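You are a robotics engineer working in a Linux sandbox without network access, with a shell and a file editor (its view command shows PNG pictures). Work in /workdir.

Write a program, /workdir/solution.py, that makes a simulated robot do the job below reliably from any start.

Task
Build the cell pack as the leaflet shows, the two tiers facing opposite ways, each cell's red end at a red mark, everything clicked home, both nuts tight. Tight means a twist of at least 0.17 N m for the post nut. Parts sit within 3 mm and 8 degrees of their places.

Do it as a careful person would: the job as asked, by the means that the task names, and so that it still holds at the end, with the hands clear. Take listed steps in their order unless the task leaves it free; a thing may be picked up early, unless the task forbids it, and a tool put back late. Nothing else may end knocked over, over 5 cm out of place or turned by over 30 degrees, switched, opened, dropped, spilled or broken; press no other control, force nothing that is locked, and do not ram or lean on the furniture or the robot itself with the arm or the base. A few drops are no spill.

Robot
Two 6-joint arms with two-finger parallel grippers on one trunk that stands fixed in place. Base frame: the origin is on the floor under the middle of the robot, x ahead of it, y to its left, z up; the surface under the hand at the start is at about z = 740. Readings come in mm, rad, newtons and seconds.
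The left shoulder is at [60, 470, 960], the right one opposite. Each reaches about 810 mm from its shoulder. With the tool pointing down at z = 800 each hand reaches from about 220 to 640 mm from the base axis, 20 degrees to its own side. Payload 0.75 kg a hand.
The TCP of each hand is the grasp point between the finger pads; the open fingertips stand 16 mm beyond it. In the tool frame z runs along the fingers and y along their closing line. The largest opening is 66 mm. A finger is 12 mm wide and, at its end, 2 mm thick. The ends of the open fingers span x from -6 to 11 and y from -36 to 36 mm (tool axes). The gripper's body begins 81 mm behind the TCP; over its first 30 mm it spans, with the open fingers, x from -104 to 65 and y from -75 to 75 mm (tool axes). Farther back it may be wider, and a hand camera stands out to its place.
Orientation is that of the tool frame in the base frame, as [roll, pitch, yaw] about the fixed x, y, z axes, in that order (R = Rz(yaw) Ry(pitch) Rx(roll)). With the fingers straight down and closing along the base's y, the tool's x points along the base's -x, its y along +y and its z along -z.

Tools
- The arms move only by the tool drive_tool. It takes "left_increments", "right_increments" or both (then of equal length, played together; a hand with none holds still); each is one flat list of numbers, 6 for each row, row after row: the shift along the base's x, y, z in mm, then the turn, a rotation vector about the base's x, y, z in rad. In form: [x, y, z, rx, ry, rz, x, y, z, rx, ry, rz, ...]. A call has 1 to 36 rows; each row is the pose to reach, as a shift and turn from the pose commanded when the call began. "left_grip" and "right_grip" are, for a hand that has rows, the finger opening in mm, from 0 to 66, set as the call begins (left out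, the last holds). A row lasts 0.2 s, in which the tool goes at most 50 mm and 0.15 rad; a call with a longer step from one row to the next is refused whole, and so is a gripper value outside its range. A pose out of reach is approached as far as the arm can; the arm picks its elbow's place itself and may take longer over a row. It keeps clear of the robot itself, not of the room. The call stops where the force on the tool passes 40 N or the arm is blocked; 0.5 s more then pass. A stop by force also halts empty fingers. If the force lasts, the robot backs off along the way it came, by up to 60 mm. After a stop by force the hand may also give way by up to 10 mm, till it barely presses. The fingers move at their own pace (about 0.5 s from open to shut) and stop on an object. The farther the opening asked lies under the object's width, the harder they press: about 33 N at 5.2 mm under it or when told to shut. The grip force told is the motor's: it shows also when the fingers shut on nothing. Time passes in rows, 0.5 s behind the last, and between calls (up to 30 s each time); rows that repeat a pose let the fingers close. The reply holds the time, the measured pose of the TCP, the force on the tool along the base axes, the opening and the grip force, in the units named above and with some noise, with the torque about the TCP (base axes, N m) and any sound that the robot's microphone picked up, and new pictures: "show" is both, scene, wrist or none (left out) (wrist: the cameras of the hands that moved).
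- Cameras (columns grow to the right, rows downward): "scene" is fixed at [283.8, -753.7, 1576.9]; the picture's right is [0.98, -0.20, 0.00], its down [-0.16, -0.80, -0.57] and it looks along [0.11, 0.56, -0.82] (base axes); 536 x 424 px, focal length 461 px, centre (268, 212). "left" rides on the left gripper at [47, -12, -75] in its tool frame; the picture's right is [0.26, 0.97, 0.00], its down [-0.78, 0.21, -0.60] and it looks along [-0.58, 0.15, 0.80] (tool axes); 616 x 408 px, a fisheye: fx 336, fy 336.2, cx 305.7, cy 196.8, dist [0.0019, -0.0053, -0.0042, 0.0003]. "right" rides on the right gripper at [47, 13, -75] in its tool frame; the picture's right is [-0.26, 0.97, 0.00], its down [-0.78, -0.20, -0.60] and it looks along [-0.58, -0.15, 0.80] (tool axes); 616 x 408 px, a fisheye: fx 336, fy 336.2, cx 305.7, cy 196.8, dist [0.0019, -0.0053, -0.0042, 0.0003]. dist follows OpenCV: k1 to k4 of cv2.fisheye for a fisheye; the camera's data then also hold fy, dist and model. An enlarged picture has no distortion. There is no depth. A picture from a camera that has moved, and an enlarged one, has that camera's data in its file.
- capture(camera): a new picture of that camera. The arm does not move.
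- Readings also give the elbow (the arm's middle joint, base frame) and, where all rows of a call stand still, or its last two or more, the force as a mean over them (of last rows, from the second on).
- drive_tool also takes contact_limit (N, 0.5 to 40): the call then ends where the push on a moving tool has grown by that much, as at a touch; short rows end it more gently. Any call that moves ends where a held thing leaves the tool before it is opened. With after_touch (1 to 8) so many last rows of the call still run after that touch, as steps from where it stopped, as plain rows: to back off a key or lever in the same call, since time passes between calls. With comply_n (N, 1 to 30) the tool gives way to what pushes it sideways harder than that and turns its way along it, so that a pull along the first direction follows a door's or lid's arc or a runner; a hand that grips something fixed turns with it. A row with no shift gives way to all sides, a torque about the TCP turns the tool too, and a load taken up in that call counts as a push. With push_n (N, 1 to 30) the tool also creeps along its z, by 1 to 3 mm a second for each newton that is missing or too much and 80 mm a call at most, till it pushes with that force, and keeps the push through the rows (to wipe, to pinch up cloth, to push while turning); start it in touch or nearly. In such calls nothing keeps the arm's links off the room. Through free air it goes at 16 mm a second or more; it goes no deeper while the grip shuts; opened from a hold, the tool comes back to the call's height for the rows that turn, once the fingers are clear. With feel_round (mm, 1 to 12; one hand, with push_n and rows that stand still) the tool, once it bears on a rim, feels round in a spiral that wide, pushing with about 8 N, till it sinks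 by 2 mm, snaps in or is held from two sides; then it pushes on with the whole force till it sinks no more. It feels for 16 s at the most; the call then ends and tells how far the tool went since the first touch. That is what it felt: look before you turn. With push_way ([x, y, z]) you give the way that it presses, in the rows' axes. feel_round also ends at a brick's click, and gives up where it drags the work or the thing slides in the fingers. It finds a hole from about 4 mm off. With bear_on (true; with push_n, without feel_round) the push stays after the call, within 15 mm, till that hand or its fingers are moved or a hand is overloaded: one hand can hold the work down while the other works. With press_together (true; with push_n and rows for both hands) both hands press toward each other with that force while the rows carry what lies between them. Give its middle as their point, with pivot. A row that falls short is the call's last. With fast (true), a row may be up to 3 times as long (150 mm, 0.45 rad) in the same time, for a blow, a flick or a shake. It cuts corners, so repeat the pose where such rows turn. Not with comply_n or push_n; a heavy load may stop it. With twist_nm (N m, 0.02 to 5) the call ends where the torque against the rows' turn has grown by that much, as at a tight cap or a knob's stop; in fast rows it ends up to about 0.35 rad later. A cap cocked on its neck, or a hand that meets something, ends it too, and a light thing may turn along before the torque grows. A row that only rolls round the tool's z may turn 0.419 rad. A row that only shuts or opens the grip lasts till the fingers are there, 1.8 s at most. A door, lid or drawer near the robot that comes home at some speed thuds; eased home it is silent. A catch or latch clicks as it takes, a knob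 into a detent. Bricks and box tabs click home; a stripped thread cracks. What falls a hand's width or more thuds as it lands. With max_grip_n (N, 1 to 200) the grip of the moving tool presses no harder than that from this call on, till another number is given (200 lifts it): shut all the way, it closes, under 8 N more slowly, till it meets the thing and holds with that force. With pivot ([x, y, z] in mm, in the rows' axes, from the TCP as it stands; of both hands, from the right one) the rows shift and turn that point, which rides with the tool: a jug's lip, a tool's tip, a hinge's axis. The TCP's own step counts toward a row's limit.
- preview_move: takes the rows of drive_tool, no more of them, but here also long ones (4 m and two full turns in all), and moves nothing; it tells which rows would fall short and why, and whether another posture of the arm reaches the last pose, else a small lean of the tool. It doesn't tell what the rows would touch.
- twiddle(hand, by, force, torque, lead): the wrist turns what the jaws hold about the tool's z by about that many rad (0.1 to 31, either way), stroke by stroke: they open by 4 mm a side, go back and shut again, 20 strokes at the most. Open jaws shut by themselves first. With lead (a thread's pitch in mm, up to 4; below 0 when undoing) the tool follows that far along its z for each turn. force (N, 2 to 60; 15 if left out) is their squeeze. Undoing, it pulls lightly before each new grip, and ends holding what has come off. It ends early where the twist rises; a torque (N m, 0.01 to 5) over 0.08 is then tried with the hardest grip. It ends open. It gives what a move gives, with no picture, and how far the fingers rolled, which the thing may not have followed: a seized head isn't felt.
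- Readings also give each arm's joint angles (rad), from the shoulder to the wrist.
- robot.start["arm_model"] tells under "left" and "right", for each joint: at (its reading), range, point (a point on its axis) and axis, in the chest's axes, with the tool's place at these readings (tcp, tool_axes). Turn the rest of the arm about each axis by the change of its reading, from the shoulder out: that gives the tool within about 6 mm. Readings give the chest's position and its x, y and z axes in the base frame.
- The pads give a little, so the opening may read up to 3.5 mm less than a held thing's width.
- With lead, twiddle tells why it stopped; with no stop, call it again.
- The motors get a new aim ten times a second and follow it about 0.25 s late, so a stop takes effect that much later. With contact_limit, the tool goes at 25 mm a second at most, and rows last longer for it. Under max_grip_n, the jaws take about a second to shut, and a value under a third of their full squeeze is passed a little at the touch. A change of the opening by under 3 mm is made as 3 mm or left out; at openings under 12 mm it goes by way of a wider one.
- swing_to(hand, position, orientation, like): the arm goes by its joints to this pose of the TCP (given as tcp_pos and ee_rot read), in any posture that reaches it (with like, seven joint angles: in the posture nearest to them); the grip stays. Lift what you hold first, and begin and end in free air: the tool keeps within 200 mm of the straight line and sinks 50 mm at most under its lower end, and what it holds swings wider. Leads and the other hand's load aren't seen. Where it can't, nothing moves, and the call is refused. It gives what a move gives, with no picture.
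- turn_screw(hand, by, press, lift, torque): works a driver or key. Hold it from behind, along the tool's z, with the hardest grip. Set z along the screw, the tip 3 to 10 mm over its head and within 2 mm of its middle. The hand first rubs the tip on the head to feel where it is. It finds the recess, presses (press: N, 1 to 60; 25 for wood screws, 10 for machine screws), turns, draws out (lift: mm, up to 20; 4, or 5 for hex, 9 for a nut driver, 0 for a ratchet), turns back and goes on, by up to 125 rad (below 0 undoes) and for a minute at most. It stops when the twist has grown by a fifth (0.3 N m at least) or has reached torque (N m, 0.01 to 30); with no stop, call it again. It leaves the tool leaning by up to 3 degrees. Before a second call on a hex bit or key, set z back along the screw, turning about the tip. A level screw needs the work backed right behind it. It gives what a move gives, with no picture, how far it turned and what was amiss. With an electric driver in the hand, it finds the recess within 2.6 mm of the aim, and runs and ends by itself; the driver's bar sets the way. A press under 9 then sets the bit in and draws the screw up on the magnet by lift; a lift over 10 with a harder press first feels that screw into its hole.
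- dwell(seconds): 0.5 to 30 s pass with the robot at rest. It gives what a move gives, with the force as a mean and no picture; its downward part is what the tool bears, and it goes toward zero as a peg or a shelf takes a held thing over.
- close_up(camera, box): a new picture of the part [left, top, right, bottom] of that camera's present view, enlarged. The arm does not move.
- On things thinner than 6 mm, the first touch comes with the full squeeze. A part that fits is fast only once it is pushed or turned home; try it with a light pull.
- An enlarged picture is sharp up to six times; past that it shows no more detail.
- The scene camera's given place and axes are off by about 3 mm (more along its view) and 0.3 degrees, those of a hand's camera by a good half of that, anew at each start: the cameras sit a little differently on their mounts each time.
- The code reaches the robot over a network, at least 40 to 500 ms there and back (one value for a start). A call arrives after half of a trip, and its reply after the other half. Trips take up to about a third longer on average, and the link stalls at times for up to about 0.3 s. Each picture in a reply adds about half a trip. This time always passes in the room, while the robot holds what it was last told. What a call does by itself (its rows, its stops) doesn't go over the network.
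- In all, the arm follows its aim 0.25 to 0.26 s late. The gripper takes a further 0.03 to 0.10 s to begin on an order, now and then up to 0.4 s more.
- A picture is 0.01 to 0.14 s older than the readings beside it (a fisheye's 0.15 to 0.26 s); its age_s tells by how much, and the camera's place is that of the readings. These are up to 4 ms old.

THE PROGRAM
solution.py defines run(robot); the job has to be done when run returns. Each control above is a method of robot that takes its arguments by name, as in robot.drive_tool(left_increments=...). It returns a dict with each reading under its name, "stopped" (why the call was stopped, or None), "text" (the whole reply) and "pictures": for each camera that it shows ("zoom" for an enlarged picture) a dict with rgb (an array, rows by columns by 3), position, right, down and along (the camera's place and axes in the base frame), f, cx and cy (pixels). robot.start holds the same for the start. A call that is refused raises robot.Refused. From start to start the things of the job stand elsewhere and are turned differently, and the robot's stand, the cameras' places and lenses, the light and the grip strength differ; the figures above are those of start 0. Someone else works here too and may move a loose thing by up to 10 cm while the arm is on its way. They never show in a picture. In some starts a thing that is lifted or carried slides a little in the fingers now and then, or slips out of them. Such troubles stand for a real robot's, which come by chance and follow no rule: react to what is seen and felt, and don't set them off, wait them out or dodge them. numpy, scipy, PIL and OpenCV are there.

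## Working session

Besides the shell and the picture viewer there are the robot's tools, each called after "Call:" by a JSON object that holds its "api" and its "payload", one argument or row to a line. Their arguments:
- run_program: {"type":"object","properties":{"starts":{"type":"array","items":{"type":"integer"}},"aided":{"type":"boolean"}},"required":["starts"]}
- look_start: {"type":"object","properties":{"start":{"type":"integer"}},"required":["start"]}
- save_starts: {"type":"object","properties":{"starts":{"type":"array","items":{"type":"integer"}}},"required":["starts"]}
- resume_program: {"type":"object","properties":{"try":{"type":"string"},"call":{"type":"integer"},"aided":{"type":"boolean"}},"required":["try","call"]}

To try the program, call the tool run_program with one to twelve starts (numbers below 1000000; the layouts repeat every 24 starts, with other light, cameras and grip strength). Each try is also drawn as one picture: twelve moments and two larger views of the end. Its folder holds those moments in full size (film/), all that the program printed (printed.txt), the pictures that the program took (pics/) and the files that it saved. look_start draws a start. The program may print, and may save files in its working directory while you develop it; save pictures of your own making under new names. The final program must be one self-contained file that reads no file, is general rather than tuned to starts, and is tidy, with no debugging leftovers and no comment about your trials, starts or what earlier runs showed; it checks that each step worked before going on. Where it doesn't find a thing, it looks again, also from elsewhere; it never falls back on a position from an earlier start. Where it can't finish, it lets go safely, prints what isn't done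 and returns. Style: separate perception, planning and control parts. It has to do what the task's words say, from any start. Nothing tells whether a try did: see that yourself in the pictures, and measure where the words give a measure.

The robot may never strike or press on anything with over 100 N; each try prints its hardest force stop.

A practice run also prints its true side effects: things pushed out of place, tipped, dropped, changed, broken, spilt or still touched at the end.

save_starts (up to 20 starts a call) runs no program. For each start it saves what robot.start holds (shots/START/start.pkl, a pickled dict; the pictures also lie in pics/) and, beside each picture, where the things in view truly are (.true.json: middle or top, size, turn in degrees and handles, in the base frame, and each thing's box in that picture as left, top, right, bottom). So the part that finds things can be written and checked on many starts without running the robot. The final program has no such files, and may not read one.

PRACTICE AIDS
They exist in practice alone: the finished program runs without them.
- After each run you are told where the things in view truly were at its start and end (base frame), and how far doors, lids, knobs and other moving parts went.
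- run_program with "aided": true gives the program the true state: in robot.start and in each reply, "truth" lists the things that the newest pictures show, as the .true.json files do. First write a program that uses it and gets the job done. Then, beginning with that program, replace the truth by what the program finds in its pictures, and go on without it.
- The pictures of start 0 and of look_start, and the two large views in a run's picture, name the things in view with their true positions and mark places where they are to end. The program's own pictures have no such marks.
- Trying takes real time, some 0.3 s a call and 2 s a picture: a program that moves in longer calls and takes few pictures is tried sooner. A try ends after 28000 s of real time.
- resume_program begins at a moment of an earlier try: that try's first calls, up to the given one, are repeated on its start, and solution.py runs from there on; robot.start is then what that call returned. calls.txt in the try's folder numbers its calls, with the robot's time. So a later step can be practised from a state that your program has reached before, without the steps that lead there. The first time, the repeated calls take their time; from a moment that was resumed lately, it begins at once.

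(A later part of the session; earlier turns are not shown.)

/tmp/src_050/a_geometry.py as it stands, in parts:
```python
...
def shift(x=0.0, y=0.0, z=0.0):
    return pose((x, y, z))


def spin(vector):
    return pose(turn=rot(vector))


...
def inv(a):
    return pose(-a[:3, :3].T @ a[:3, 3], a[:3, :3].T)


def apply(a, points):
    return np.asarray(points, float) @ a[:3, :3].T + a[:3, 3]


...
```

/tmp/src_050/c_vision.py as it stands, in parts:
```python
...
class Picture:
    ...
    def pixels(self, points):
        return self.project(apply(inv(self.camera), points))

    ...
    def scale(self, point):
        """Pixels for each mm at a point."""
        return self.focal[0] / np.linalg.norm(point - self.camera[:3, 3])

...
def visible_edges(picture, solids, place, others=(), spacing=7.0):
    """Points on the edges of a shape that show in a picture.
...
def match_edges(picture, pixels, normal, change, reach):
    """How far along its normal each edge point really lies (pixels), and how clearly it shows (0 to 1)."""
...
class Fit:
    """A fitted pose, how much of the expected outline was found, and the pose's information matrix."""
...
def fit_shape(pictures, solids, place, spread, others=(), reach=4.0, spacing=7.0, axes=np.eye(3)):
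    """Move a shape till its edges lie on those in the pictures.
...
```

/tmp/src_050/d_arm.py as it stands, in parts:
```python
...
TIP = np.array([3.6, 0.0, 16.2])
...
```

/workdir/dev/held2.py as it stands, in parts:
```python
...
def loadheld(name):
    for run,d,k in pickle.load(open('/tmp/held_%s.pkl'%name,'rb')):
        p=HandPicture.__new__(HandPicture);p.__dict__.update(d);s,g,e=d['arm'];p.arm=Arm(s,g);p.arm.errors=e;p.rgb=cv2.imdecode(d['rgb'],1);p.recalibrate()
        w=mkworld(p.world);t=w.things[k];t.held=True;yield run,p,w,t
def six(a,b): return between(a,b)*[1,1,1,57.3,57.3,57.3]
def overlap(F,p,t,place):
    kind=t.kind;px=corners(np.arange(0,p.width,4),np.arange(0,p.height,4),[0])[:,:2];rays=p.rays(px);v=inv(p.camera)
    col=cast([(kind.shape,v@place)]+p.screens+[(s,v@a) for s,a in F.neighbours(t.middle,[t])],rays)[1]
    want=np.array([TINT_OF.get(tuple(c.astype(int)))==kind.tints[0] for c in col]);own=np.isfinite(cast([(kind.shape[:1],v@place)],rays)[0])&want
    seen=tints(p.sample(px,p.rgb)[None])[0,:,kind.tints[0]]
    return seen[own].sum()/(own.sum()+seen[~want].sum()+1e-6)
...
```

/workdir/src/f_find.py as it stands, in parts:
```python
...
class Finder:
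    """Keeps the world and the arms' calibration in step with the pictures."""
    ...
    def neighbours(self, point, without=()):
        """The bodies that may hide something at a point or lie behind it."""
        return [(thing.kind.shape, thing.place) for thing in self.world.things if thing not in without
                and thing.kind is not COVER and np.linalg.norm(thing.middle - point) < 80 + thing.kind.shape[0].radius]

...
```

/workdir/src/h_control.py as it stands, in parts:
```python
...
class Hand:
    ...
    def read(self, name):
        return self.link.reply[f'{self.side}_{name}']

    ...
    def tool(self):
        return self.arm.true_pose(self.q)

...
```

```bash
cd /workdir; cat src/f_find.py; cat dev/held.py dev/held2.py
```

```text
# =====================================================================================
# Perception: finding the parts
# =====================================================================================

class HandPicture(Picture):
    """A picture of a hand's camera, whose pose follows the arm's calibration."""

    def __init__(self, data, arm, q, gap):
        super().__init__(data)
        self.arm, self.q, self.gap = arm, q, gap
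        self.recalibrate()

    def recalibrate(self):
        self.tool = self.arm.true_pose(self.q)
        self.camera = self.tool @ self.arm.mount()
        self.screens = [(finger_shape(self.gap), inv(self.arm.mount()))]


class Finder:
    """Keeps the world and the arms' calibration in step with the pictures."""

    def __init__(self, world, arms):
        self.world, self.calibration = world, Calibration(arms)

    def sight_fingers(self, picture):
        """Learn from the fingertips in a picture how the camera sits on the hand."""
        picture.screens = []
        fit = fit_shape([picture], fingertip_shape(picture.gap), picture.tool, [2, 2, 2, 0.004, 0.004, 0.004], spacing=4)
        if fit.share > 0.5:
            fit.place, turn = inv(picture.tool) @ fit.place, np.kron(np.eye(2), picture.tool[:3, :3])
            fit.information = turn.T @ fit.information @ turn
            self.calibration.add_sighting(picture.arm, None, picture.arm.mount(), fit, None)
            self.calibration.solve(1)
        picture.recalibrate()

    def fit_level(self, picture, thing, reach=None, swing=3):
        """Fit one of the large level parts, where it is expected or within a reach (along x and y) and a swing (degrees) of that."""
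        shape, others, guesses = thing.kind.shape, self.world.bodies(without=[thing]), [thing.place]
        if thing.kind is BASE:
            shape, others = self.world.pack_shape(), self.world.bodies(without=self.world.pack())
        if reach is not None:
            top = thing.place[2, 3] + (7 if thing.kind is DECK else max(s.points[:, 2].max() for s in shape if s.radius > 80))
            strips = int(reach[1] / 70) + 1
            guesses = [search_shape(picture, shape, shift(y=reach[1] * (2 * k + 1 - strips) / strips) @ thing.place, top, (70 + swing, 125),
                                    (reach[0], reach[1] / strips), np.arange(-swing, swing + 1, 3) * DEG, 2.0)[1] for k in range(strips)]
        fits = [fit_shape([picture], shape, guess, [10, 10, 10, 0.07, 0.07, 0.07], others, 4 if reach is None else 6) for guess in guesses]
        best = max(fits, key=lambda fit: fit.share * min(fit.count, 100))
        best = fit_shape([picture], shape, best.place, [10, 10, 10, 0.07, 0.07, 0.07], others, 2)
        return best if best.share > 0.6 and best.count > 60 else None

    def sight(self, picture, thing, reach=None):
        """Measure a large level part and improve the calibration by it. Returns its pose as this picture has it, or None."""
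        fit = self.fit_level(picture, thing, reach)
        if fit is None:
            return None
        seen = inv(picture.camera) @ fit.place
        if thing.landmark is None:
            thing.landmark = self.calibration.add_place(flat(*fit.place[:2, 3], thing.place[2, 3], heading(fit.place[:, 0])))
        self.calibration.add_sighting(picture.arm, picture.q, picture.camera, fit, thing.landmark)
        self.calibration.solve(2)
        for other in self.world.things:
            if other.landmark is not None:
                other.place = self.calibration.places[other.landmark]
        picture.recalibrate()
        return picture.camera @ seen

    def ground(self, points, radius=0):
        """The level of the table, the mat or a large part under points: the highest within a radius, or for one below 0 the lowest."""
        x, y, _ = np.moveaxis(apply(inv(self.world.the(MAT).place), points), -1, 0)
        level = np.where((MAT_SPAN[0][0] < x) & (x < MAT_SPAN[0][1]) & (np.abs(y) < MAT_SPAN[1][1]), MAT_Z, TABLE_Z)
        return np.maximum(level, self.world.platforms().height(points, radius))[()]

    def on_table(self, points, margin=0):
        x, y, _ = np.moveaxis(apply(inv(self.world.the(MAT).place), points), -1, 0)
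        return (x > TABLE_SPAN[0][0] - margin) & (x < MAT_SPAN[0][1]) & (np.abs(y) < TABLE_SPAN[1][1]) & ((y > -440) | (x < -20))

    def neighbours(self, point, without=()):
        """The bodies that may hide something at a point or lie behind it."""
        return [(thing.kind.shape, thing.place) for thing in self.world.things if thing not in without
                and thing.kind is not COVER and np.linalg.norm(thing.middle - point) < 80 + thing.kind.shape[0].radius]

    def refit(self, picture, kind, place, without=(), reach=3.0, height_doubt=1.0):
        """Fit a small part near a pose. The fit's share is lessened where the part's tint is missing."""
        others = self.neighbours(place[:3, 3], without)
        fit = fit_shape([picture], kind.shape, place, [5, 5, height_doubt, 0.15, 0.15, 0.15], others, reach, spacing=5)
        fit.share *= min(1.0, 1.3 * self.tinted_share(picture, kind, fit.place, others)[0])
        return fit

    def measure(self, picture, thing):
        """Fit a small part in an enlarged picture, which also tells its height and how it leans.

        A fuse's blades show faintly, so of its poses the one counts that explains the most edges, not the one that hides them.
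        """
        def fitted(place):
            for reach in (4, 1.5):
                fit = self.refit(picture, kind, self.grounded(picture, kind, place), [thing], reach, 4)
                place = fit.place
            return fit

        def variants(place, steps):
            middle = apply(place, kind.shape[0].middle)
            return [shift(*middle + step[:3]) @ spin(step[3:]) @ shift(*-middle) @ place for step in steps]

        def best_of(places):
            return max(map(fitted, places), key=lambda fit: fit.share * (fit.count if bladed else 1))

        kind, sight, bladed = thing.kind, thing.middle - picture.camera[:3, 3], thing.kind in FUSES
        steps = np.vstack([np.r_[sight * 8 / sight[2], 0, 0, 0], np.eye(6)[3:] * 0.45])
        best = fitted(thing.place)
        if bladed or (best.share < kind.convincing + 0.1 and kind.tints):
            best = best_of([best.place, self.identify(picture, kind, picture.pixels(thing.middle), [thing]).place])
        for _ in range(3):
            if bladed:
                best = best_of([best.place] + variants(best.place, [np.r_[0, 0, 0, np.pi * best.place[:3, 0]]]))
            if best.share > kind.convincing + 0.1:
                break
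            before, best = best, best_of([best.place] + variants(best.place, np.vstack([steps, -steps])))
            if best.share < before.share + 0.03:
                break
        return best

    def grounded(self, picture, kind, place):
        """A pose moved along the line of sight till the part neither floats nor lies under the ground."""
        points, sight = apply(place, kind.skin), place[:3, 3] - picture.camera[:3, 3]
        over_lowest, over_highest = ((points[:, 2] - self.ground(points, radius)).min() for radius in (-4, 2))
        if kind is COVER:
            over_lowest = max(over_lowest, points[:, 2].min() - MAT_Z)
        return shift(*sight * (max(-2 - over_lowest, 0) - max(over_highest - 4, 0)) / sight[2]) @ place

    def tinted_share(self, picture, kind, place, others):
        """Of each coloured piece of a part, the least share that has its tint where it shows, and the least share that shows."""
        view, coloured, showing = inv(picture.camera), 1.0, 1.0
        for solid, core, tint in zip(kind.shape, kind.cores, kind.tints):
            pixels = picture.pixels(apply(place, core))
            rays = picture.rays(pixels)
            depth, colour, _ = cast([(kind.shape, view @ place)], rays)
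            shows = picture.inside(pixels, 3) & (cast(picture.screens + [(solids, view @ at) for solids, at in others], rays)[0] > depth - 3)
            own, showing = shows & (colour == solid.colour).all(1), min(showing, shows.mean())
            if own.mean() > 0.25:
                rgb = picture.sample(pixels[own], picture.rgb)
                glare = 0.7 * ramp(rgb[:, :2].min(1) / max(np.quantile(picture.rgb[::4, ::4, :2].min(2), 0.998), 200), 0.8, 0.9)
                coloured = min(coloured, float(np.maximum(tints(rgb[None])[0, :, tint], glare).mean()))
        return coloured, showing

    def identify(self, picture, kind, pixel, without=()):
        """The best fit of a kind of part to the patch of colour at a pixel."""
        line = picture.on_level(np.tile(pixel, (40, 1)), np.linspace(MAT_Z + 88, MAT_Z + 10, 40)[:, None])
        grounds = self.ground(line, -1)
        ground = grounds[np.argmax(np.r_[line[:-1, 2] < grounds[:-1] + 10, True])]
        point = picture.on_level(pixel, ground + 10)
        nearby = [([solid for solid in with_tints(solids, kind.tints) if apply(at, solid.points)[:, 2].max() > ground - 3], at)
                  for solids, at in self.neighbours(point, without)]
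        size, fits = kind.shape[0].radius + 14, []
        for rest in kind.rests:
            yaws = [0] if kind is NUT and abs(rest[2, 2]) > 0.9 else np.arange(0, 360, 15) * DEG
            guess = search_shape(picture, kind.shape, shift(*point[:2], ground) @ rest, ground + 10, (size, size), (22, 22), yaws, 1.5, nearby)[1]
            middle = apply(guess, kind.shape[0].middle)
            for turn in (0,) if kind is CELL or len(yaws) == 1 else (0, np.pi):
                fits.append(self.refit(picture, kind, flat(*middle, turn) @ shift(*-middle) @ guess, without))
                fits[-1].share *= 1 if rest is kind.rests[0] else 0.9
        best = max(fits, key=lambda fit: fit.share)
        return self.refit(picture, kind, self.grounded(picture, kind, best.place), without, 1.5)

    def recheck(self, picture, thing):
        """A new fit of a known small part, or None if too little of it shows."""
        if picture.scale(thing.middle) < 0.9 or self.tinted_share(picture, thing.kind, thing.place, self.neighbours(thing.middle, [thing]))[1] < 0.6:
            return None
        fit = self.refit(picture, thing.kind, thing.place, [thing])
        if fit.share < 0.7:
            again = self.refit(picture, thing.kind, self.refit(picture, thing.kind, thing.place, [thing], 8.0).place, [thing])
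            fit = again if again.share > fit.share else fit
        return fit

    def crowded(self, kind, place):
        """Whether a part would be inside another one."""
        return any(solid.distance(apply(inv(at) @ place, kind.cores[0])).min() < 0
                   for solids, at in self.neighbours(place[:3, 3]) if solids is not MAT.shape for solid in solids)

    def discover(self, picture, free):
        """Yield the kind and fit of each coloured part that lies on the pixels that are free for its tint."""
        free = free & (tints(picture.rgb) > 0.5)
        pixels = np.argwhere(free.any(2))[:, ::-1]
        points = picture.on_level(pixels, MAT_Z + 5)
        usable = picture.clear(pixels) & self.on_table(points, 30) & (np.linalg.norm(points - picture.camera[:3, 3], axis=1) < 380)
        free[pixels[~usable, 1], pixels[~usable, 0]] = False
        for alike in ((CELL,), (PLUG,), (GREEN_FUSE,), (YELLOW_FUSE, NUT)):
            kinds = [kind for kind in alike if not self.world.used_up(kind)]
            while kinds:
                _, labels, sizes, middles = cv2.connectedComponentsWithStats(free[..., kinds[0].tints[0]].astype(np.uint8))
                k = 1 + sizes[1:, 4].argmax() if len(sizes) > 1 else 0
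                if not k or sizes[k, 4] < (300 if CELL in kinds else 110) * picture.scale(picture.on_level(middles[k], MAT_Z)) ** 2:
                    break
                fit, kind = max(((self.identify(picture, kind, middles[k]), kind) for kind in kinds), key=lambda pair: pair[0].share)
                covered = picture.silhouette(kind.shape, fit.place, 3.0)
                if fit.share > 0.55 and self.tinted_share(picture, kind, fit.place, [])[1] > 0.6 and (covered & (labels == k)).any():
                    yield kind, fit
                    free[covered] = False
                else:
                    free[labels == k] = False

    @staticmethod
    def account_for(picture, free, thing, place):
        """Strike out of the pixels that are free for each tint those of a known thing; a seated plate hides what is under it."""
        if thing.kind not in LARGE:
            free[picture.silhouette(thing.kind.shape, place, 4.0)] = False
            return
        if thing.seat:
            free[picture.silhouette(thing.kind.shape[:1], place, 0)] = True
        for tint in range(free.shape[2]):
            free[picture.silhouette(with_tints(thing.kind.shape, [tint]), place, 4.0), tint] = False

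    def scan(self, picture):
        """Refit the coloured loose parts that a picture shows, add those that are new and forget those that are gone."""
        world, free, doubtful = self.world, np.ones((picture.height, picture.width, 4), bool), []
        for thing in world.pack() + [thing for thing in world.things if thing not in world.pack()]:
            fit = self.recheck(picture, thing) if thing.kind.tints and thing.loose else None
            if fit is not None and fit.share < 0.5:
                doubtful.append(thing)
                world.things.remove(thing)
            elif thing.kind not in (MAT, COVER):
                self.account_for(picture, free, thing, thing.place if fit is None else fit.place)
                if fit is not None and fit.share * fit.count > 0.7 * thing.evidence:
                    thing.place, thing.evidence = fit.place, fit.share * fit.count
        for kind, fit in self.discover(picture, free):
            if not self.crowded(kind, fit.place):
                same = [old for old in doubtful if old.kind is kind and np.linalg.norm(old.place[:3, 3] - fit.place[:3, 3]) < 30]
                thing = doubtful.pop(doubtful.index(same[0])) if same else Thing(kind, fit.place)
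                thing.place, thing.evidence = fit.place, fit.share * fit.count
                world.things.append(thing)
        for thing in doubtful:
            if not self.crowded(thing.kind, thing.place) and self.tinted_share(picture, thing.kind, thing.place, self.neighbours(thing.middle))[0] > 0.3:
                world.things.append(thing)

    def track_pack(self, picture, reach=4.0):
        """Measure where the pack stands. Returns whether it was found."""
        pack = self.world.pack()
        shape, others, place = self.world.pack_shape(), self.world.bodies(without=pack), pack[0].place
        fit = Fit(flat(*place[:2, 3], MAT_Z, heading(place[:, 0])))
        for limit, spread in ((reach, [5, 5, 1, 0.005, 0.005, 0.03]), (1.5, [2, 2, 2, 0.01, 0.01, 0.02])):
            fit = fit_shape([picture], shape, fit.place, spread, others, limit)
        if fit.share > 0.5 and fit.count > 40:
            self.world.move_pack(fit.place)
            return True
        return False

    def fit_held(self, picture, thing):
        """Fit the part that is between the fingers: it can only have slid and turned in their plane.

        The clear cover has so many edges that it seems to fit wherever it is tried, so it is tried only where it was.
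        """
        def fitted(slid, turned):
            about = shift(*apply(picture.tool, TIP))
            fit = Fit(shift(z=-slid) @ about @ spin(axes[:, 1] * turned) @ inv(about) @ thing.place)
            for reach in (4, 1.5):
                fit = fit_shape([picture], kind.shape, fit.place, [2, 1, 1, 0.03, 0.1, 0.03], others, reach, 5, axes)
            return fit

        kind, others, axes = thing.kind, self.neighbours(thing.middle, [thing]), picture.tool[:3, :3]
        fits = [fitted(0, 0)]
        if fits[0].share < kind.convincing + 0.1 and kind is not COVER:
            fits += [fitted(*slip) for slip in ((4, 0), (8, 0), (2, 0.2), (2, -0.2))]
        return max(fits, key=lambda fit: fit.share * fit.count * (0.2 + self.tinted_share(picture, kind, fit.place, others)[0]))

    def fit_seated(self, picture, thing, above=0.0):
        """Fit a part that is in its seat or about a height above it. Returns the fit, and the part's pose in the seat's frame."""
        home, others = self.world.the(BASE).place @ thing.seat.home, self.neighbours(thing.middle, [thing])
        fits = [fit_shape([picture], thing.kind.shape, shift(z=z) @ home, [0.3, 0.3, 4, 0.02, 0.02, 0.01], others, 2.5, 5)
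                for z in {0.0, above / 2, above}]
        best = max(fits, key=lambda fit: fit.share)
        return best, inv(home) @ best.place

    def open_side(self, picture, cover):
        """Light through the cover's open side crosses one wall only. Returns how much bluer it is through its top than through its foot."""
        view, (width, length, height) = inv(picture.camera), COVER_SIZE
        pixels = corners(np.arange(0, picture.width, 4), np.arange(0, picture.height, 4), [0])[:, :2]
        rays, rgb = picture.rays(pixels), picture.sample(pixels, cv2.blur(picture.rgb, (5, 5))) + 1.0
        behind = cast(picture.screens + [(solids, view @ at) for solids, at in self.world.bodies([cover])], rays)[1]

        def through(solids):
            return np.isfinite(cast([(solids, view @ cover.place)], rays)[0])

        def face(z, inset):
            return through([mark(around(0, width - inset), around(0, length - inset), z, SMOKE)])

        blue = np.full(len(pixels), np.nan)
        for ground in (MAT_BLUE, WOOD):
            over = (behind == ground).all(1)
            if (over & ~through(COVER.shape)).sum() > 100:
                tint = np.log(rgb[:, 2] / rgb[:, 0])
                blue[over] = tint[over] - np.median(tint[over & ~through(COVER.shape)])
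        foot, top = (blue[face(z, 6) & ~face(height - z, 0) & np.isfinite(blue)] for z in (0, height))
        squarely = abs(unit(cover.middle - picture.camera[:3, 3]) @ cover.place[:3, 2])
        return ramp(squarely, 0.25, 0.5) * (np.quantile(top, 0.75) - np.quantile(foot, 0.75)) if min(len(foot), len(top)) > 40 else 0.0

    def bare_grounds(self, picture):
        """Masks of the pixels that show no known thing: over the table and mat together, over the mat, and over the table."""
        mat, size = self.world.the(MAT), (picture.width, picture.height)
        pixels = np.stack(np.meshgrid(np.arange(1.5, picture.width, 4), np.arange(1.5, picture.height, 4)), -1)
        shown = picture.clear(pixels) & self.on_table(picture.on_level(pixels, TABLE_Z), -4)
        on_mat = self.ground(picture.on_level(pixels, MAT_Z - 4)) > TABLE_Z
        free = cv2.dilate(tints(picture.rgb)[..., (IS_GREEN, IS_TEAL)].max(2), np.ones((5, 5))) < 0.7
        for thing in self.world.things:
            if thing.kind is not COVER:
                free &= ~picture.silhouette(thing.kind.shape[2:] if thing is mat else thing.kind.shape, thing.place, 3.5)
        return [free & (cv2.erode(cv2.resize(mask.astype(np.uint8), size), np.ones((9, 9), np.uint8)) > 0)
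                for mask in (shown, shown & on_mat, shown & ~on_mat)]

    def search_cover(self, pictures, middle, reach):
        """The likeliest poses of the clear cover within a reach of a point: where its bluish haze and its outlines show together."""
        step, masks, found = 1.5, [self.bare_grounds(picture) for picture in pictures], []
        xs, ys = (middle[k] + np.arange(-reach[k] - 50, reach[k] + 50, step) for k in (0, 1))

        @lru_cache(maxsize=None)
        def field(of, level):
            grid = np.stack(np.broadcast_arrays(xs[:, None], ys, level), -1)
            fields, worths = zip(*(of(picture, shown[0] if of is edge_field else shown[1:], grid) for picture, shown in zip(pictures, masks)))
            return sum(fields) / (sum(worths) + 0.7)[..., None]

        for rest, ground in product(COVER.rests[:2] + COVER.rests[3:], (MAT_Z, TABLE_Z)):
            sizes, yaws = np.abs(rest[:3, :3]) @ COVER_SIZE, np.arange(0, 180, 4) * DEG
            seen = np.dstack([field(edge_field, ground + sizes[2]) + 0.7 * field(edge_field, ground), field(haze_field, MAT_Z + 6)])
            best, turned = np.zeros(seen.shape[:2], np.float32), np.zeros(seen.shape[:2])
            for yaw in yaws:
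                template = rectangle_template(sizes[:2], yaw, step)
                match = sum(cv2.filter2D(seen[..., k], -1, template[..., k], borderType=cv2.BORDER_CONSTANT) for k in range(3))
                best, turned = np.maximum(best, match), np.where(match > best, yaw, turned)
            for _ in range(2):
                row, column = np.unravel_index(best.argmax(), best.shape)
                place = flat(xs[row], ys[column], ground, turned[row, column]) @ rest
                points = apply(place, COVER.skin)
                if 0.15 < np.mean(np.abs(self.ground(points) - ground) < 5):
                    found.append((best[row, column], place))
                best[np.hypot(xs[:, None] - xs[row], ys - ys[column]) < 60] = 0
        return sorted(found, key=lambda pair: -pair[0])

    def open_ground(self, depth):
        """Spots where a loose part may lie, from left to right, between the table's front edge and a depth behind it."""
        spots = apply(self.world.the(MAT).place, corners(TABLE_SPAN[0][0] + np.arange(5, depth, 30), np.arange(-540, 541, 30), [0]))
        spots = spots[self.on_table(spots) & (self.ground(spots, 20) <= MAT_Z)]
        return spots[np.argsort(-spots[:, 1])]

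    @staticmethod
    def shows_well(picture, spots):
        """Whether a picture would show the whole of a part at each spot."""
        ring = spots[:, None] + 27 * turns(2, np.arange(6) * np.pi / 3)[:, :, 0]
        return picture.clear(picture.pixels(ring)).all(1) & (np.linalg.norm(spots - picture.camera[:3, 3], axis=1) < 330)
# held.py KIND RUN... : every hypothesis of the held fits
exec(open('/workdir/dev/lib.py').read())
def helds(run,names):
    d=sorted(glob.glob(f'/workdir/runs/{run}*'))[0];T=pickle.load(open(d+'/dev.pkl','rb'))['trace'];H={t[0]:t[5] for t in T}
    A,pics,W=loadrun(run,False)
    for p in pics:
        n=H.get(p.number-1)
        if p.dist is None and n in names:
            w=mkworld(p.world);t=min(w.all(KINDS[n]),key=lambda t:np.linalg.norm(t.middle-p.tool[:3,3]))
            if np.linalg.norm(t.middle-p.tool[:3,3])<40: yield p,w,t,A
if __name__=='__main__':
  out=[]
  for run in [r.split('/')[-1] for a in sys.argv[2:] for r in sorted(glob.glob(f'/workdir/runs/{a}*'))]:
    for p,w,t,A in helds(run,sys.argv[1].split(',')):
        p._channels=None;out.append((run,{k:v for k,v in p.__dict__.items() if k!='png'},w.things.index(t)))
  import copy
  for run,d,k in out: d['arm']=(d['arm'].side,d['arm'].given_mount,d['arm'].errors);d['screens']=None;d['rgb']=cv2.imencode('.png',d['rgb'])[1]
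  pickle.dump(out,open('/tmp/held_%s.pkl'%sys.argv[1][:4],'wb'));print(len(out))
exec(open('/workdir/dev/lib.py').read())
def loadheld(name):
    for run,d,k in pickle.load(open('/tmp/held_%s.pkl'%name,'rb')):
        p=HandPicture.__new__(HandPicture);p.__dict__.update(d);s,g,e=d['arm'];p.arm=Arm(s,g);p.arm.errors=e;p.rgb=cv2.imdecode(d['rgb'],1);p.recalibrate()
        w=mkworld(p.world);t=w.things[k];t.held=True;yield run,p,w,t
def six(a,b): return between(a,b)*[1,1,1,57.3,57.3,57.3]
def overlap(F,p,t,place):
    kind=t.kind;px=corners(np.arange(0,p.width,4),np.arange(0,p.height,4),[0])[:,:2];rays=p.rays(px);v=inv(p.camera)
    col=cast([(kind.shape,v@place)]+p.screens+[(s,v@a) for s,a in F.neighbours(t.middle,[t])],rays)[1]
    want=np.array([TINT_OF.get(tuple(c.astype(int)))==kind.tints[0] for c in col]);own=np.isfinite(cast([(kind.shape[:1],v@place)],rays)[0])&want
    seen=tints(p.sample(px,p.rgb)[None])[0,:,kind.tints[0]]
    return seen[own].sum()/(own.sum()+seen[~want].sum()+1e-6)
if __name__=='__main__':
  for run,p,w,t in loadheld(sys.argv[1]):
    F=Finder(w,[p.arm]);others,axes=F.neighbours(t.middle,[t]),p.tool[:3,:3];R=np.kron(np.eye(2),axes.T);res=[]
    for slid,turned in ((0,0),(4,0),(8,0),(2,.2),(2,-.2)):
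        about=shift(*apply(p.tool,TIP));fit=Fit(shift(z=-slid)@about@spin(axes[:,1]*turned)@inv(about)@t.place)
        for reach in (4,1.5): fit=fit_shape([p],t.kind.shape,fit.place,[2,1,1,.03,.1,.03],others,reach,5,axes)
        res.append((fit.share,fit.count,overlap(F,p,t,fit.place),R@six(t.place,fit.place)))
    print(run[:3],run[9:],p.number,'tilt%.0f'%(np.arccos(-p.tool[2,2])/DEG),' | '.join('%.2f %d o%.2f (%.1f %.1f %.0f)'%(s,c,o,d[0],d[2],d[4]) for s,c,o,d in res[:3]+res[3:]*int(res[0][0]<.8)))
```

```bash
cd /workdir; sed -n 1,305p src/c_vision.py
```

```text
# =====================================================================================
# Perception: pictures, and fitting the parts' shapes to them
# =====================================================================================

class Picture:
    """One picture with its lens, the best known pose of its `camera`, and the `screens` that hide a part of it."""

    def __init__(self, data):
        self.rgb, self.screens = data['rgb'], []
        self.height, self.width = self.rgb.shape[:2]
        self.focal = np.array([data['f'], data.get('fy', data['f'])], float)
        self.centre = np.array([data['cx'], data['cy']], float) - 0.5
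        self.dist = np.array(data['dist']) if data.get('model') == 'fisheye' else None
        axes = np.array([data['right'], data['down'], data['along']]).T
        self.camera = pose(data['position'], Rotation.from_matrix(axes).as_matrix())
        self._channels = None

    def _bent(self, angle):
        return angle * np.polyval(np.r_[self.dist[::-1], 1], angle ** 2)

    def project(self, points):
        """Pixels of points that are given in the camera's frame."""
        if self.dist is None:
            return points[..., :2] / np.maximum(points[..., 2:], 1e-3) * self.focal + self.centre
        off = np.maximum(np.linalg.norm(points[..., :2], axis=-1, keepdims=True), 1e-9)
        angle = np.minimum(np.arctan2(off, points[..., 2:]), 1.5)
        return points[..., :2] / off * self._bent(angle) * self.focal + self.centre

    def rays(self, pixels):
        """Unit rays through pixels, in the camera's frame."""
        plane = (np.asarray(pixels, float) - self.centre) / self.focal
        if self.dist is None:
            return unit(np.concatenate([plane, np.ones_like(plane[..., :1])], -1))
        bent = np.maximum(np.linalg.norm(plane, axis=-1, keepdims=True), 1e-9)
        angle = bent
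        for _ in range(4):
            angle = angle + bent - self._bent(angle)
        return np.concatenate([plane / bent * np.sin(angle), np.cos(angle)], -1)

    def pixels(self, points):
        return self.project(apply(inv(self.camera), points))

    def on_level(self, pixels, z):
        """Where the rays through pixels meet the level z."""
        rays = self.rays(pixels) @ self.camera[:3, :3].T
        return self.camera[:3, 3] + rays * (z - self.camera[2, 3]) / np.minimum(rays[..., 2:], -1e-3)

    def inside(self, pixels, border=0):
        return ((pixels >= border) & (pixels <= np.array([self.width, self.height]) - 1 - border)).all(-1)

    @property
    def channels(self):
        """Brightness, red against green, and yellow against blue."""
        if self._channels is None:
            self._channels = opponent(cv2.GaussianBlur(self.rgb.astype(np.float32), (0, 0), 0.7))
        return self._channels

    def sample(self, pixels, layers=None):
        flat_pixels = np.ascontiguousarray(pixels.reshape(len(pixels), -1, 2), np.float32)
        values = cv2.remap(self.channels if layers is None else layers, flat_pixels, None, cv2.INTER_LINEAR,
                           borderMode=cv2.BORDER_REPLICATE)
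        return values.reshape(pixels.shape[:-1] + (-1,))

    def clear(self, pixels, others=()):
        """Whether pixels lie in the picture, beside the screens and beside other (solids, pose) pairs."""
        bodies = self.screens + [(solids, inv(self.camera) @ place) for solids, place in others]
        return self.inside(pixels) & np.isinf(cast(bodies, self.rays(pixels.reshape(-1, 2)))[0]).reshape(pixels.shape[:-1])

    def scale(self, point):
        """Pixels for each mm at a point."""
        return self.focal[0] / np.linalg.norm(point - self.camera[:3, 3])

    def silhouette(self, solids, place, margin):
        """A mask of the pixels on a shape or within a margin (mm) of it."""
        mask = np.zeros((self.height, self.width), np.uint8)
        for solid in solids:
            ends = solid.edges[:, :2]
            points = apply(place, np.linspace(ends[:, 0], ends[:, 1], int(solid.radius / 12) + 2).reshape(-1, 3))
            points = points[(points - self.camera[:3, 3]) @ self.camera[:3, 2] > 10]
            if len(points):
                outline = cv2.convexHull(np.clip(self.pixels(points), -2000, 3000).round().astype(np.int32))
                cv2.fillConvexPoly(mask, outline, 1)
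                if margin:
                    cv2.polylines(mask, [outline], True, 1, int(2 * margin * self.scale(points.mean(0))) + 1)
        return mask > 0


def opponent(rgb):
    r, g, b = np.moveaxis(np.asarray(rgb, np.float32), -1, 0)
    return np.stack([(r + g + b) / 3, r - g, (r + g) / 2 - b], -1)


def tints(rgb):
    """How red, gold, green and teal each pixel is, from 0 to 1."""
    hue, saturation, value = cv2.split(cv2.cvtColor(np.asarray(rgb, np.float32) / 255, cv2.COLOR_RGB2HSV))
    saturation, wood = saturation * (1 + ramp(value, 0.93, 1)), 0.25 * ramp(hue, 50, 42) + 0.12 * ramp(hue, 39, 35)
    return ramp(value, 0.1, 0.18)[..., None] * np.stack([
        ramp(np.abs(wrap(hue + 3, 360)), 24, 16) * ramp(saturation, 0.2, 0.4),
        ramp(np.abs(hue - 48), 20, 15) * ramp(saturation - wood, 0.25, 0.4),
        ramp(np.abs(hue - 134), 32, 22) * ramp(saturation, 0.12, 0.3),
        ramp(np.abs(hue - 184), 18, 12) * ramp(saturation, 0.25, 0.42)], -1).astype(np.float32)


def cast(bodies, rays):
    """For rays from the camera: the depth, colour and normal of the nearest of (solids, pose) pairs."""
    depth = np.full(len(rays), np.inf)
    colour = np.tile(np.array(GROUND, float), (len(rays), 1))
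    normal = np.zeros((len(rays), 3))
    for solids, place in bodies:
        origin, local = inv(place)[:3, 3], rays @ place[:3, :3]
        for solid in solids:
            towards = solid.middle - origin
            near = np.flatnonzero(towards @ towards - (local @ towards) ** 2 < solid.radius ** 2)
            if len(near):
                far, facing = solid.hit(origin, local[near])
                nearer = far < depth[near]
                chosen = near[nearer]
                depth[chosen], colour[chosen] = far[nearer], solid.colour
                normal[chosen] = facing[nearer] @ place[:3, :3].T
    return depth, colour, normal


def visible_edges(picture, solids, place, others=(), spacing=7.0):
    """Points on the edges of a shape that show in a picture.

    `place` and the poses in `others` are in the camera's frame. Returns the points (shape's frame),
    the edges' normals in the picture and the change of colour that is expected across them.
    """
    edges = np.concatenate([solid.edges for solid in solids if solid.traced])
    sight = edges[:, 0] - inv(place)[:3, 3]
    front = np.einsum('ij,ikj->ik', sight, edges[:, 2:]) < 0
    sharp = np.einsum('ij,ij->i', edges[:, 2], edges[:, 3]) < 0.5
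    edges = edges[(front[:, 0] != front[:, 1]) | (sharp & front[:, 0])]
    ends = apply(place, edges[:, :2])
    length = np.linalg.norm(np.diff(picture.project(ends), axis=1)[:, 0], axis=1)
    counts = np.where((length > 2.5) & (ends[:, :, 2].min(1) > 5), np.clip(length / spacing, 1, 60), 0).astype(int)
    which = np.repeat(np.arange(len(edges)), counts)
    part = (np.arange(len(which)) - np.repeat(np.cumsum(counts) - counts, counts) + 0.5) / counts[which]
    along = edges[which, 1] - edges[which, 0]
    points = edges[which, 0] + along * part[:, None]
    pixels = picture.project(apply(place, points))
    keep = picture.inside(pixels, 4)
    points, pixels, along = points[keep], pixels[keep], along[keep]
    tangent = unit(picture.project(apply(place, points + 0.1 * unit(along))) - pixels)
    normal = np.stack([-tangent[:, 1], tangent[:, 0]], 1)
    probes = np.concatenate([pixels + side * normal for side in (-0.8, 0.8, -3, 3)])
    depth, colour, facing = (v.reshape((4, len(points)) + v.shape[1:])
                             for v in cast([(solids, place), *others], picture.rays(probes)))
    own = np.linalg.norm(apply(place, points), axis=1)
    change = opponent(colour[1]) - opponent(colour[0])
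    distinct = (np.abs(change).sum(1) > 1) | (np.einsum('ij,ij->i', facing[0], facing[1]) < 0.7)
    hidden = (colour == FINGER).all(2).any(0) | (np.maximum(depth[0], depth[1]) < own - 1) \
        | (np.abs(depth[:2] - own).min(0) > 0.012 * own + 1)
    keep = distinct & ~hidden
    return points[keep], normal[keep], change[keep]


def match_edges(picture, pixels, normal, change, reach):
    """How far along its normal each edge point really lies (pixels), and how clearly it shows (0 to 1)."""
    steps = np.arange(-np.ceil(reach) - 2, np.ceil(reach) + 3)
    tangent = np.stack([normal[:, 1], -normal[:, 0]], 1)
    grid = pixels[:, None, None] + steps[:, None, None] * normal[:, None, None] \
        + np.array([-2, 0, 2])[:, None] * tangent[:, None, None]
    profile = picture.sample(grid).mean(2)
    slope = (profile[:, 2:] - profile[:, :-2]) / 2
    tinted = np.linalg.norm(change[:, 1:], axis=1) > 45
    signed = np.abs(change[:, 0]) > 70
    by_light = np.where(signed[:, None], slope[..., 0] * np.sign(change[:, :1]), np.abs(slope[..., 0]))
    by_light = by_light - np.linalg.norm(slope[..., 1:], axis=-1)
    strength = np.where(tinted[:, None], np.einsum('ijk,ik->ij', slope[..., 1:], unit(change[:, 1:])), by_light)
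    left, middle, right = strength[:, :-2], strength[:, 1:-1], strength[:, 2:]
    clarity = np.where((middle >= left) & (middle > right) & (middle > 1.5), middle / (np.abs(middle) + 8), 0)
    best = (clarity * np.exp(-0.7 * (steps[2:-2] / reach) ** 2)).argmax(1)
    left, middle, right, clarity = (v[np.arange(len(best)), best] for v in (left, middle, right, clarity))
    offset = steps[2:-2][best] + 0.5 * (left - right) / np.minimum(left - 2 * middle + right, -1e-6)
    return np.where(clarity > 0, offset, 0), clarity, tinted


class Fit:
    """A fitted pose, how much of the expected outline was found, and the pose's information matrix."""

    def __init__(self, place, share=0.0, count=0, information=None):
        self.place, self.share, self.count = place, share, count
        self.information = np.zeros((6, 6)) if information is None else information


def fit_shape(pictures, solids, place, spread, others=(), reach=4.0, spacing=7.0, axes=np.eye(3)):
    """Move a shape till its edges lie on those in the pictures.

    `spread` is how far the guess `place` may be off (six standard deviations, along and about `axes`),
    `reach` how far the search for edges begins (mm).
    """
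    guess, prior = place, np.kron(np.eye(2), axes) / np.square(spread) @ np.kron(np.eye(2), axes).T
    result = Fit(place)
    for stage in (1.0, 0.7, 0.4, 0.2, 0.1):
        found = []
        for picture in pictures:
            view = inv(picture.camera)
            points, normal, change = visible_edges(picture, solids, view @ place,
                                                   [(s, view @ p) for s, p in others] + picture.screens, spacing)
            if len(points):
                seen = apply(view @ place, points)
                scale = picture.focal[0] / np.median(np.linalg.norm(seen, axis=1))
                pixels, limit = picture.project(seen), max(2.5, reach * stage * scale)
                offset, clarity, tinted = match_edges(picture, pixels, normal, change, limit)
                found.append((picture, points, normal, (pixels * normal).sum(1) + offset,
                              clarity * np.where(tinted, 1, 0.4), np.where(tinted, 1, 0.4), limit))
        if not found:
            return Fit(guess)
        for inner in range(4):
            matrix, vector, good, total, count = np.zeros((6, 6)), np.zeros(6), 0.0, 0.0, 0
            for picture, points, normal, target, weight, worth, limit in found:
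                world = apply(place, points)
                pixels = picture.pixels(world)
                rate = np.stack([((picture.pixels(world + 0.01 * e) - pixels) * normal).sum(1) for e in np.eye(3)], 1)
                rate = np.hstack([rate, np.cross(world - place[:3, 3], rate)]) / 0.01
                miss = target - (pixels * normal).sum(1)
                trust = weight / (1 + (miss / max(0.8, limit / (2 + inner))) ** 2) ** 2 / 4
                matrix += rate.T @ (rate * trust[:, None])
                vector += rate.T @ (trust * miss)
                close = (np.abs(miss) < 1.5) & (weight > 0)
                good, total, count = good + worth[close].sum(), total + worth.sum(), count + int(close.sum())
            place = nudge(place, np.linalg.solve(matrix + prior, vector + prior @ between(place, guess)))
        result = Fit(place, good / total, count, matrix)
    return result


def search_shape(picture, solids, place, level, size, reach, yaws, step, others=()):
    """Slide and turn a shape on its level till its colours match the picture's best. Returns the match and the pose.

    `size` is half the shape's extent and `reach` how far it may slide (both along x and y). `others` are left out of the picture.
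    """
    def grid(half):
        xs, ys = (np.arange(-n, n + 1) * step for n in np.ceil(np.array(half) / step))
        return np.stack(np.broadcast_arrays(xs[:, None] + place[0, 3], ys + place[1, 3], level), -1)

    def looks(rgb, known):
        light = rgb.mean(-1)
        light = (light - np.median(light[known])) / 250 if known.any() else 0 * light
        return (np.dstack([tints(rgb), light]) * known[..., None]).astype(np.float32)

    def correlate(a, b):
        return sum(cv2.matchTemplate(a[..., k], b[..., k], cv2.TM_CCORR) for k in range(a.shape[2]))

    view, window = inv(picture.camera), grid(size)
    pixels = picture.pixels(grid(np.add(size, reach)))
    known = picture.clear(pixels, others)
    seen = looks(picture.sample(pixels, picture.rgb).astype(np.float32), known)
    energy = correlate((seen ** 2).sum(-1, keepdims=True), np.ones(window.shape[:2] + (1,), np.float32))
    rays, best = unit(apply(view, window).reshape(-1, 3)), (-1.0, place)
    for yaw in yaws:
        turned = nudge(place, np.r_[0, 0, 0, 0, 0, yaw])
        drawn = looks(cast([(solids, view @ turned)], rays)[1].reshape(window.shape), np.ones(window.shape[:2], bool))
        match = correlate(seen, drawn) / np.sqrt((np.maximum(energy, 0) + 0.3 * (drawn ** 2).sum()) * (drawn ** 2).sum() + 1e-6)
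        at = np.unravel_index(match.argmax(), match.shape)
        if match[at] > best[0]:
            best = float(match[at]), shift(*((at - (np.array(match.shape) - 1) / 2) * step)) @ turned
    return best


def crisp_edges(picture):
    """For each pixel the slope of the logarithm of its warm light, at a fine scale and at a coarse one."""
    light = np.log(picture.rgb.astype(np.float32) @ np.float32([0.65, 0.35, 0]) + 20)
    return np.dstack([cv2.GaussianBlur(light, (0, 0), blur) for blur in (0.8, 2.4)])


def edge_field(picture, shown, grid):
    """On a level grid, how crisp an edge the picture has and its doubled angle, as a vector; and how well each point shows."""
    pixels = picture.pixels(grid)
    known = picture.inside(pixels, 4) & (picture.sample(pixels, shown.astype(np.float32))[..., 0] > 0.99)
    down, across = np.gradient(picture.sample(pixels, crisp_edges(picture)), axis=(0, 1))
    fine, coarse = np.moveaxis(down ** 2 + across ** 2, -1, 0)
    noise = 6 * np.median(fine[known]) if known.any() else 1.0
    crisp = np.maximum(fine - coarse, 0) / (fine + noise) / (fine + 1e-12)
    field = np.dstack([down[..., 0] ** 2 - across[..., 0] ** 2, 2 * down[..., 0] * across[..., 0]]) * crisp[..., None]
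    worth = known * ramp(np.linalg.norm(grid - picture.camera[:3, 3], axis=-1), 450, 250)
    return (field * worth[..., None]).astype(np.float32), worth.astype(np.float32)


def haze_field(picture, grounds, grid):
    """On a level grid, how much bluer a picture is than the bare `grounds` (masks) are; and how well each point shows."""
    pixels = picture.pixels(grid)
    rgb = picture.sample(pixels, cv2.blur(picture.rgb, (3, 3))) + 5.0
    blue, haze, known = np.log(rgb[..., 2] / rgb[..., 0]), np.zeros(grid.shape[:2]), np.zeros(grid.shape[:2])
    worth = picture.inside(pixels, 4) * ramp(np.linalg.norm(grid - picture.camera[:3, 3], axis=-1), 450, 250)
    for ground in grounds:
        over = (picture.sample(pixels, ground.astype(np.float32))[..., 0] > 0.99) & (worth > 0)
        if over.sum() > 400:
            haze[over], known[over] = np.clip(blue[over] - np.median(blue[over]), -0.05, 0.12), worth[over]
    return (haze * known)[..., None].astype(np.float32), known.astype(np.float32)


def rectangle_template(sizes, yaw, step):
    """The edge field of a rectangle, and its haze against its surroundings."""
    half = int((np.hypot(*sizes) / 2 + 14) / step)
    points = np.stack(np.mgrid[-half:half + 1, -half:half + 1], -1) * step @ turns(2, yaw)[:2, :2]
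    beyond = np.abs(points) - np.array(sizes) / 2 + 0.5
    sides = np.exp(-(beyond / 1.5) ** 2) * (beyond[..., ::-1] < 0)
    sides /= np.sqrt(sides.sum((0, 1)))
    weight = (sides[..., 0] - sides[..., 1]) / sides.sum()
    inside, outside = beyond.max(-1) < 0, np.abs(beyond.max(-1) - 10) < 4
    haze = 3 * (inside / inside.sum() - 0.7 * outside / outside.sum())
    return np.dstack([weight * np.cos(2 * yaw), weight * np.sin(2 * yaw), haze]).astype(np.float32)
```

```bash
cd /workdir; python3 dev/held.py "green fuse,yellow fuse" 050 051 && cat > dev/held3.py <<'E'
exec(open('/workdir/dev/held2.py').read().split("if __name__")[0])
import time
for run,p,w,t in loadheld('gree'):
    if '96' not in run or p.number<1145 or p.number>1185: continue
    F=Finder(w,[p.arm]);others,axes=F.neighbours(t.middle,[t]),p.tool[:3,:3];R=np.kron(np.eye(2),axes.T);res=[];t0=time.time()
    for dx,dz,turned in product((-4,0,4),(-4,0,4),(-.4,-.2,0,.2,.4)):
        about=shift(*apply(p.tool,TIP));fit=Fit(shift(*axes@[dx,0,dz])@about@spin(axes[:,1]*turned)@inv(about)@t.place)
        for reach in (4,1.5): fit=fit_shape([p],t.kind.shape,fit.place,[2,1,1,.03,.1,.03],others,reach,5,axes)
        res.append((fit.share,fit.count,overlap(F,p,t,fit.place),R@six(t.place,fit.place),(dx,dz,turned),inv(p.tool)@fit.place))
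    res.sort(key=lambda r:-r[0]*r[1])
    print(run,p.number,time.time()-t0,'prior',six(np.eye(4),inv(p.tool)@t.place))
    for r in res[:6]: print('   %.2f %d o%.2f'%r[:3],r[3],r[4],'tip in part',apply(inv(r[5]),TIP))
E
python3 dev/held3.py
```

```text
187
051_start96 1151 7.9569642543792725 prior [  12.51    0.     28.37 -166.33    0.     68.83]
   0.88 194 o0.77 [-2.31  0.07  2.42  0.24 -5.18  0.11] (-4, 0, -0.4) tip in part [ 4.27  0.12 15.44]
   0.88 194 o0.77 [-2.31  0.07  2.43  0.12 -5.12  0.07] (-4, 0, -0.2) tip in part [ 4.3   0.09 15.44]
   0.88 194 o0.77 [-2.31  0.07  2.43  0.11 -5.13  0.06] (-4, 0, 0) tip in part [ 4.29  0.09 15.44]
   0.88 194 o0.77 [-2.31  0.08  2.41  0.09 -5.14  0.05] (-4, 0, 0.2) tip in part [ 4.27  0.09 15.43]
   0.88 194 o0.77 [-2.33  0.06  2.47  0.29 -5.12  0.14] (-4, 4, -0.4) tip in part [ 4.33  0.12 15.46]
   0.88 194 o0.77 [-2.32  0.07  2.46  0.12 -5.08  0.07] (-4, 4, -0.2) tip in part [ 4.33  0.09 15.45]
051_start96 1155 8.852797031402588 prior [  10.2     0.07   30.8  -169.17   -0.16   61.3 ]
   0.86 165 o0.71 [-0.35 -0.11  0.32  0.8  -2.93  0.43] (0, 4, -0.4) tip in part [ 3.96  0.14 15.68]
   0.86 165 o0.71 [-0.19 -0.07  0.15  0.51 -2.12  0.25] (-4, 0, -0.4) tip in part [ 3.95  0.12 15.59]
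   0.86 164 o0.71 [-0.18 -0.07  0.15  0.48 -2.06  0.23] (0, 0, -0.4) tip in part [ 3.96  0.12 15.59]
   0.86 164 o0.71 [-0.18 -0.07  0.14  0.47 -1.99  0.22] (4, 0, -0.4) tip in part [ 3.97  0.12 15.58]
   0.81 173 o0.72 [ 0.79  0.06 -0.63 -0.91  9.43 -0.49] (-4, 0, 0.2) tip in part [ 5.76 -0.02 14.72]
   0.81 173 o0.72 [ 0.77  0.06 -0.59 -0.83  9.47 -0.45] (-4, 4, 0.2) tip in part [ 5.82 -0.01 14.73]
051_start96 1173 8.873794555664062 prior [ 10.99   0.13  30.18 163.1   -1.02 -74.79]
   0.89 140 o0.29 [ -4.05  -0.36   1.71   1.17 -19.74  -0.21] (-4, 0, -0.4) tip in part [ 4.83 -0.04 15.3 ]
   0.89 140 o0.29 [ -4.04  -0.36   1.71   1.15 -19.67  -0.21] (0, 0, -0.2) tip in part [ 4.84 -0.04 15.3 ]
   0.88 139 o0.29 [ -4.04  -0.36   1.72   1.14 -19.64  -0.22] (-4, 0, -0.2) tip in part [ 4.86 -0.05 15.3 ]
   0.88 139 o0.29 [ -4.04  -0.35   1.69   1.16 -19.77  -0.21] (0, 0, -0.4) tip in part [ 4.81 -0.04 15.29]
   0.80 125 o0.29 [ -4.3   -0.77   3.43  -0.46 -13.51  -0.85] (-4, 4, -0.2) tip in part [ 7.65 -0.88 15.93]
   0.80 125 o0.29 [ -4.29  -0.75   3.4   -0.42 -13.57  -0.82] (0, 4, -0.2) tip in part [ 7.6  -0.85 15.92]
051_start96 1178 10.347224473953247 prior [ 10.99   0.13  30.18 163.1   -1.02 -74.79]
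   0.86 56 o0.40 [ -8.03  -0.41   1.43  -0.43 -20.66   0.59] (0, 0, -0.4) tip in part [ 7.94 -0.59 13.21]
   0.78 54 o0.57 [-10.9   -0.32   5.62  -0.46 -21.92   0.57] (-4, 4, -0.4) tip in part [12.12 -0.6  15.79]
   0.81 51 o0.43 [ -8.98   0.24   1.83  -0.1  -25.01   0.74] (-4, 0, -0.4) tip in part [ 7.95  0.14 13.77]
   0.71 51 o0.58 [ -9.16  -0.32   4.78  -0.35 -10.79   0.4 ] (-4, 4, -0.2) tip in part [13.05 -0.55 13.58]
   0.73 48 o0.40 [ -6.9    0.3    1.17  -0.16 -11.56   0.49] (-4, 0, -0.2) tip in part [ 8.89  0.19 12.28]
   0.68 49 o0.33 [-6.43  0.29  0.58 -0.14 -9.96  0.47] (0, 0, -0.2) tip in part [ 8.49  0.2  11.88]
051_start96 1182 8.190797567367554 prior [ 10.99   0.13  30.18 163.1   -1.02 -74.79]
   0.31 64 o0.22 [ -4.21   0.22  -3.15  -0.19 -12.52   0.64] (4, -4, -0.4) tip in part [ 3.94  0.17 10.58]
   0.29 66 o0.24 [-6.41 -0.34  0.71 -0.49 -8.31  0.41] (-4, 0, -0.2) tip in part [ 8.89 -0.53 11.73]
   0.30 64 o0.22 [-3.77  0.18 -3.38 -0.11 -7.65  0.59] (-4, -4, 0) tip in part [ 4.34  0.14 10.33]
   0.29 65 o0.23 [ -4.47   0.25  -2.67  -0.35 -11.91   0.54] (0, -4, -0.4) tip in part [ 4.55  0.17 10.76]
   0.30 63 o0.22 [ -4.08   0.21  -3.1   -0.19 -10.29   0.6 ] (0, -4, -0.2) tip in part [ 4.28  0.15 10.54]
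   0.28 66 o0.24 [-5.89 -0.33  0.02 -0.54 -6.21  0.34] (0, 0, -0.2) tip in part [ 8.46 -0.51 11.25]
```

```bash
cd /workdir; cat > dev/held4.py <<'E'
exec(open('/workdir/dev/held2.py').read().split("if __name__")[0])
ims=[]
for run,p,w,t in loadheld('gree'):
    if '96' not in run or p.number not in(1151,1155): continue
    F=Finder(w,[p.arm]);others,axes=F.neighbours(t.middle,[t]),p.tool[:3,:3]
    pl=t.place
    for turned in (0,-.2) if p.number==1155 else (0,):
        about=shift(*apply(p.tool,TIP));fit=Fit(about@spin(axes[:,1]*turned)@inv(about)@pl)
        for reach in (4,1.5): fit=fit_shape([p],t.kind.shape,fit.place,[2,1,1,.03,.1,.03],others,reach,5,axes)
        v=inv(p.camera);pts,n,ch=visible_edges(p,t.kind.shape,v@fit.place,[(s,v@a) for s,a in others]+p.screens,5)
        px=p.pixels(apply(fit.place,pts));off,cl,ti=match_edges(p,px,n,ch,6)
        im=cv2.resize(p.rgb,None,fx=1,fy=1);
        for q,o,c in zip(px,off,cl): cv2.circle(im,tuple(int(round(x)) for x in q),1,(0,0,255) if abs(o)<1.5 and c>0 else (255,0,0),-1)
        print(p.number,fit.share,fit.count,im.shape,p.scale(t.middle));ims.append(im)
cv2.imwrite('/workdir/v/a.png',np.hstack([cv2.resize(i,(520,520)) for i in ims])[...,::-1])
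E
python3 dev/held4.py
```

```text
1151 0.8832116788321168 194 (616, 616, 3) 8.364174798401743
1155 0.8060796645702306 173 (616, 616, 3) 8.402039529884638
1155 0.7962382445141066 171 (616, 616, 3) 8.402039529884638
```

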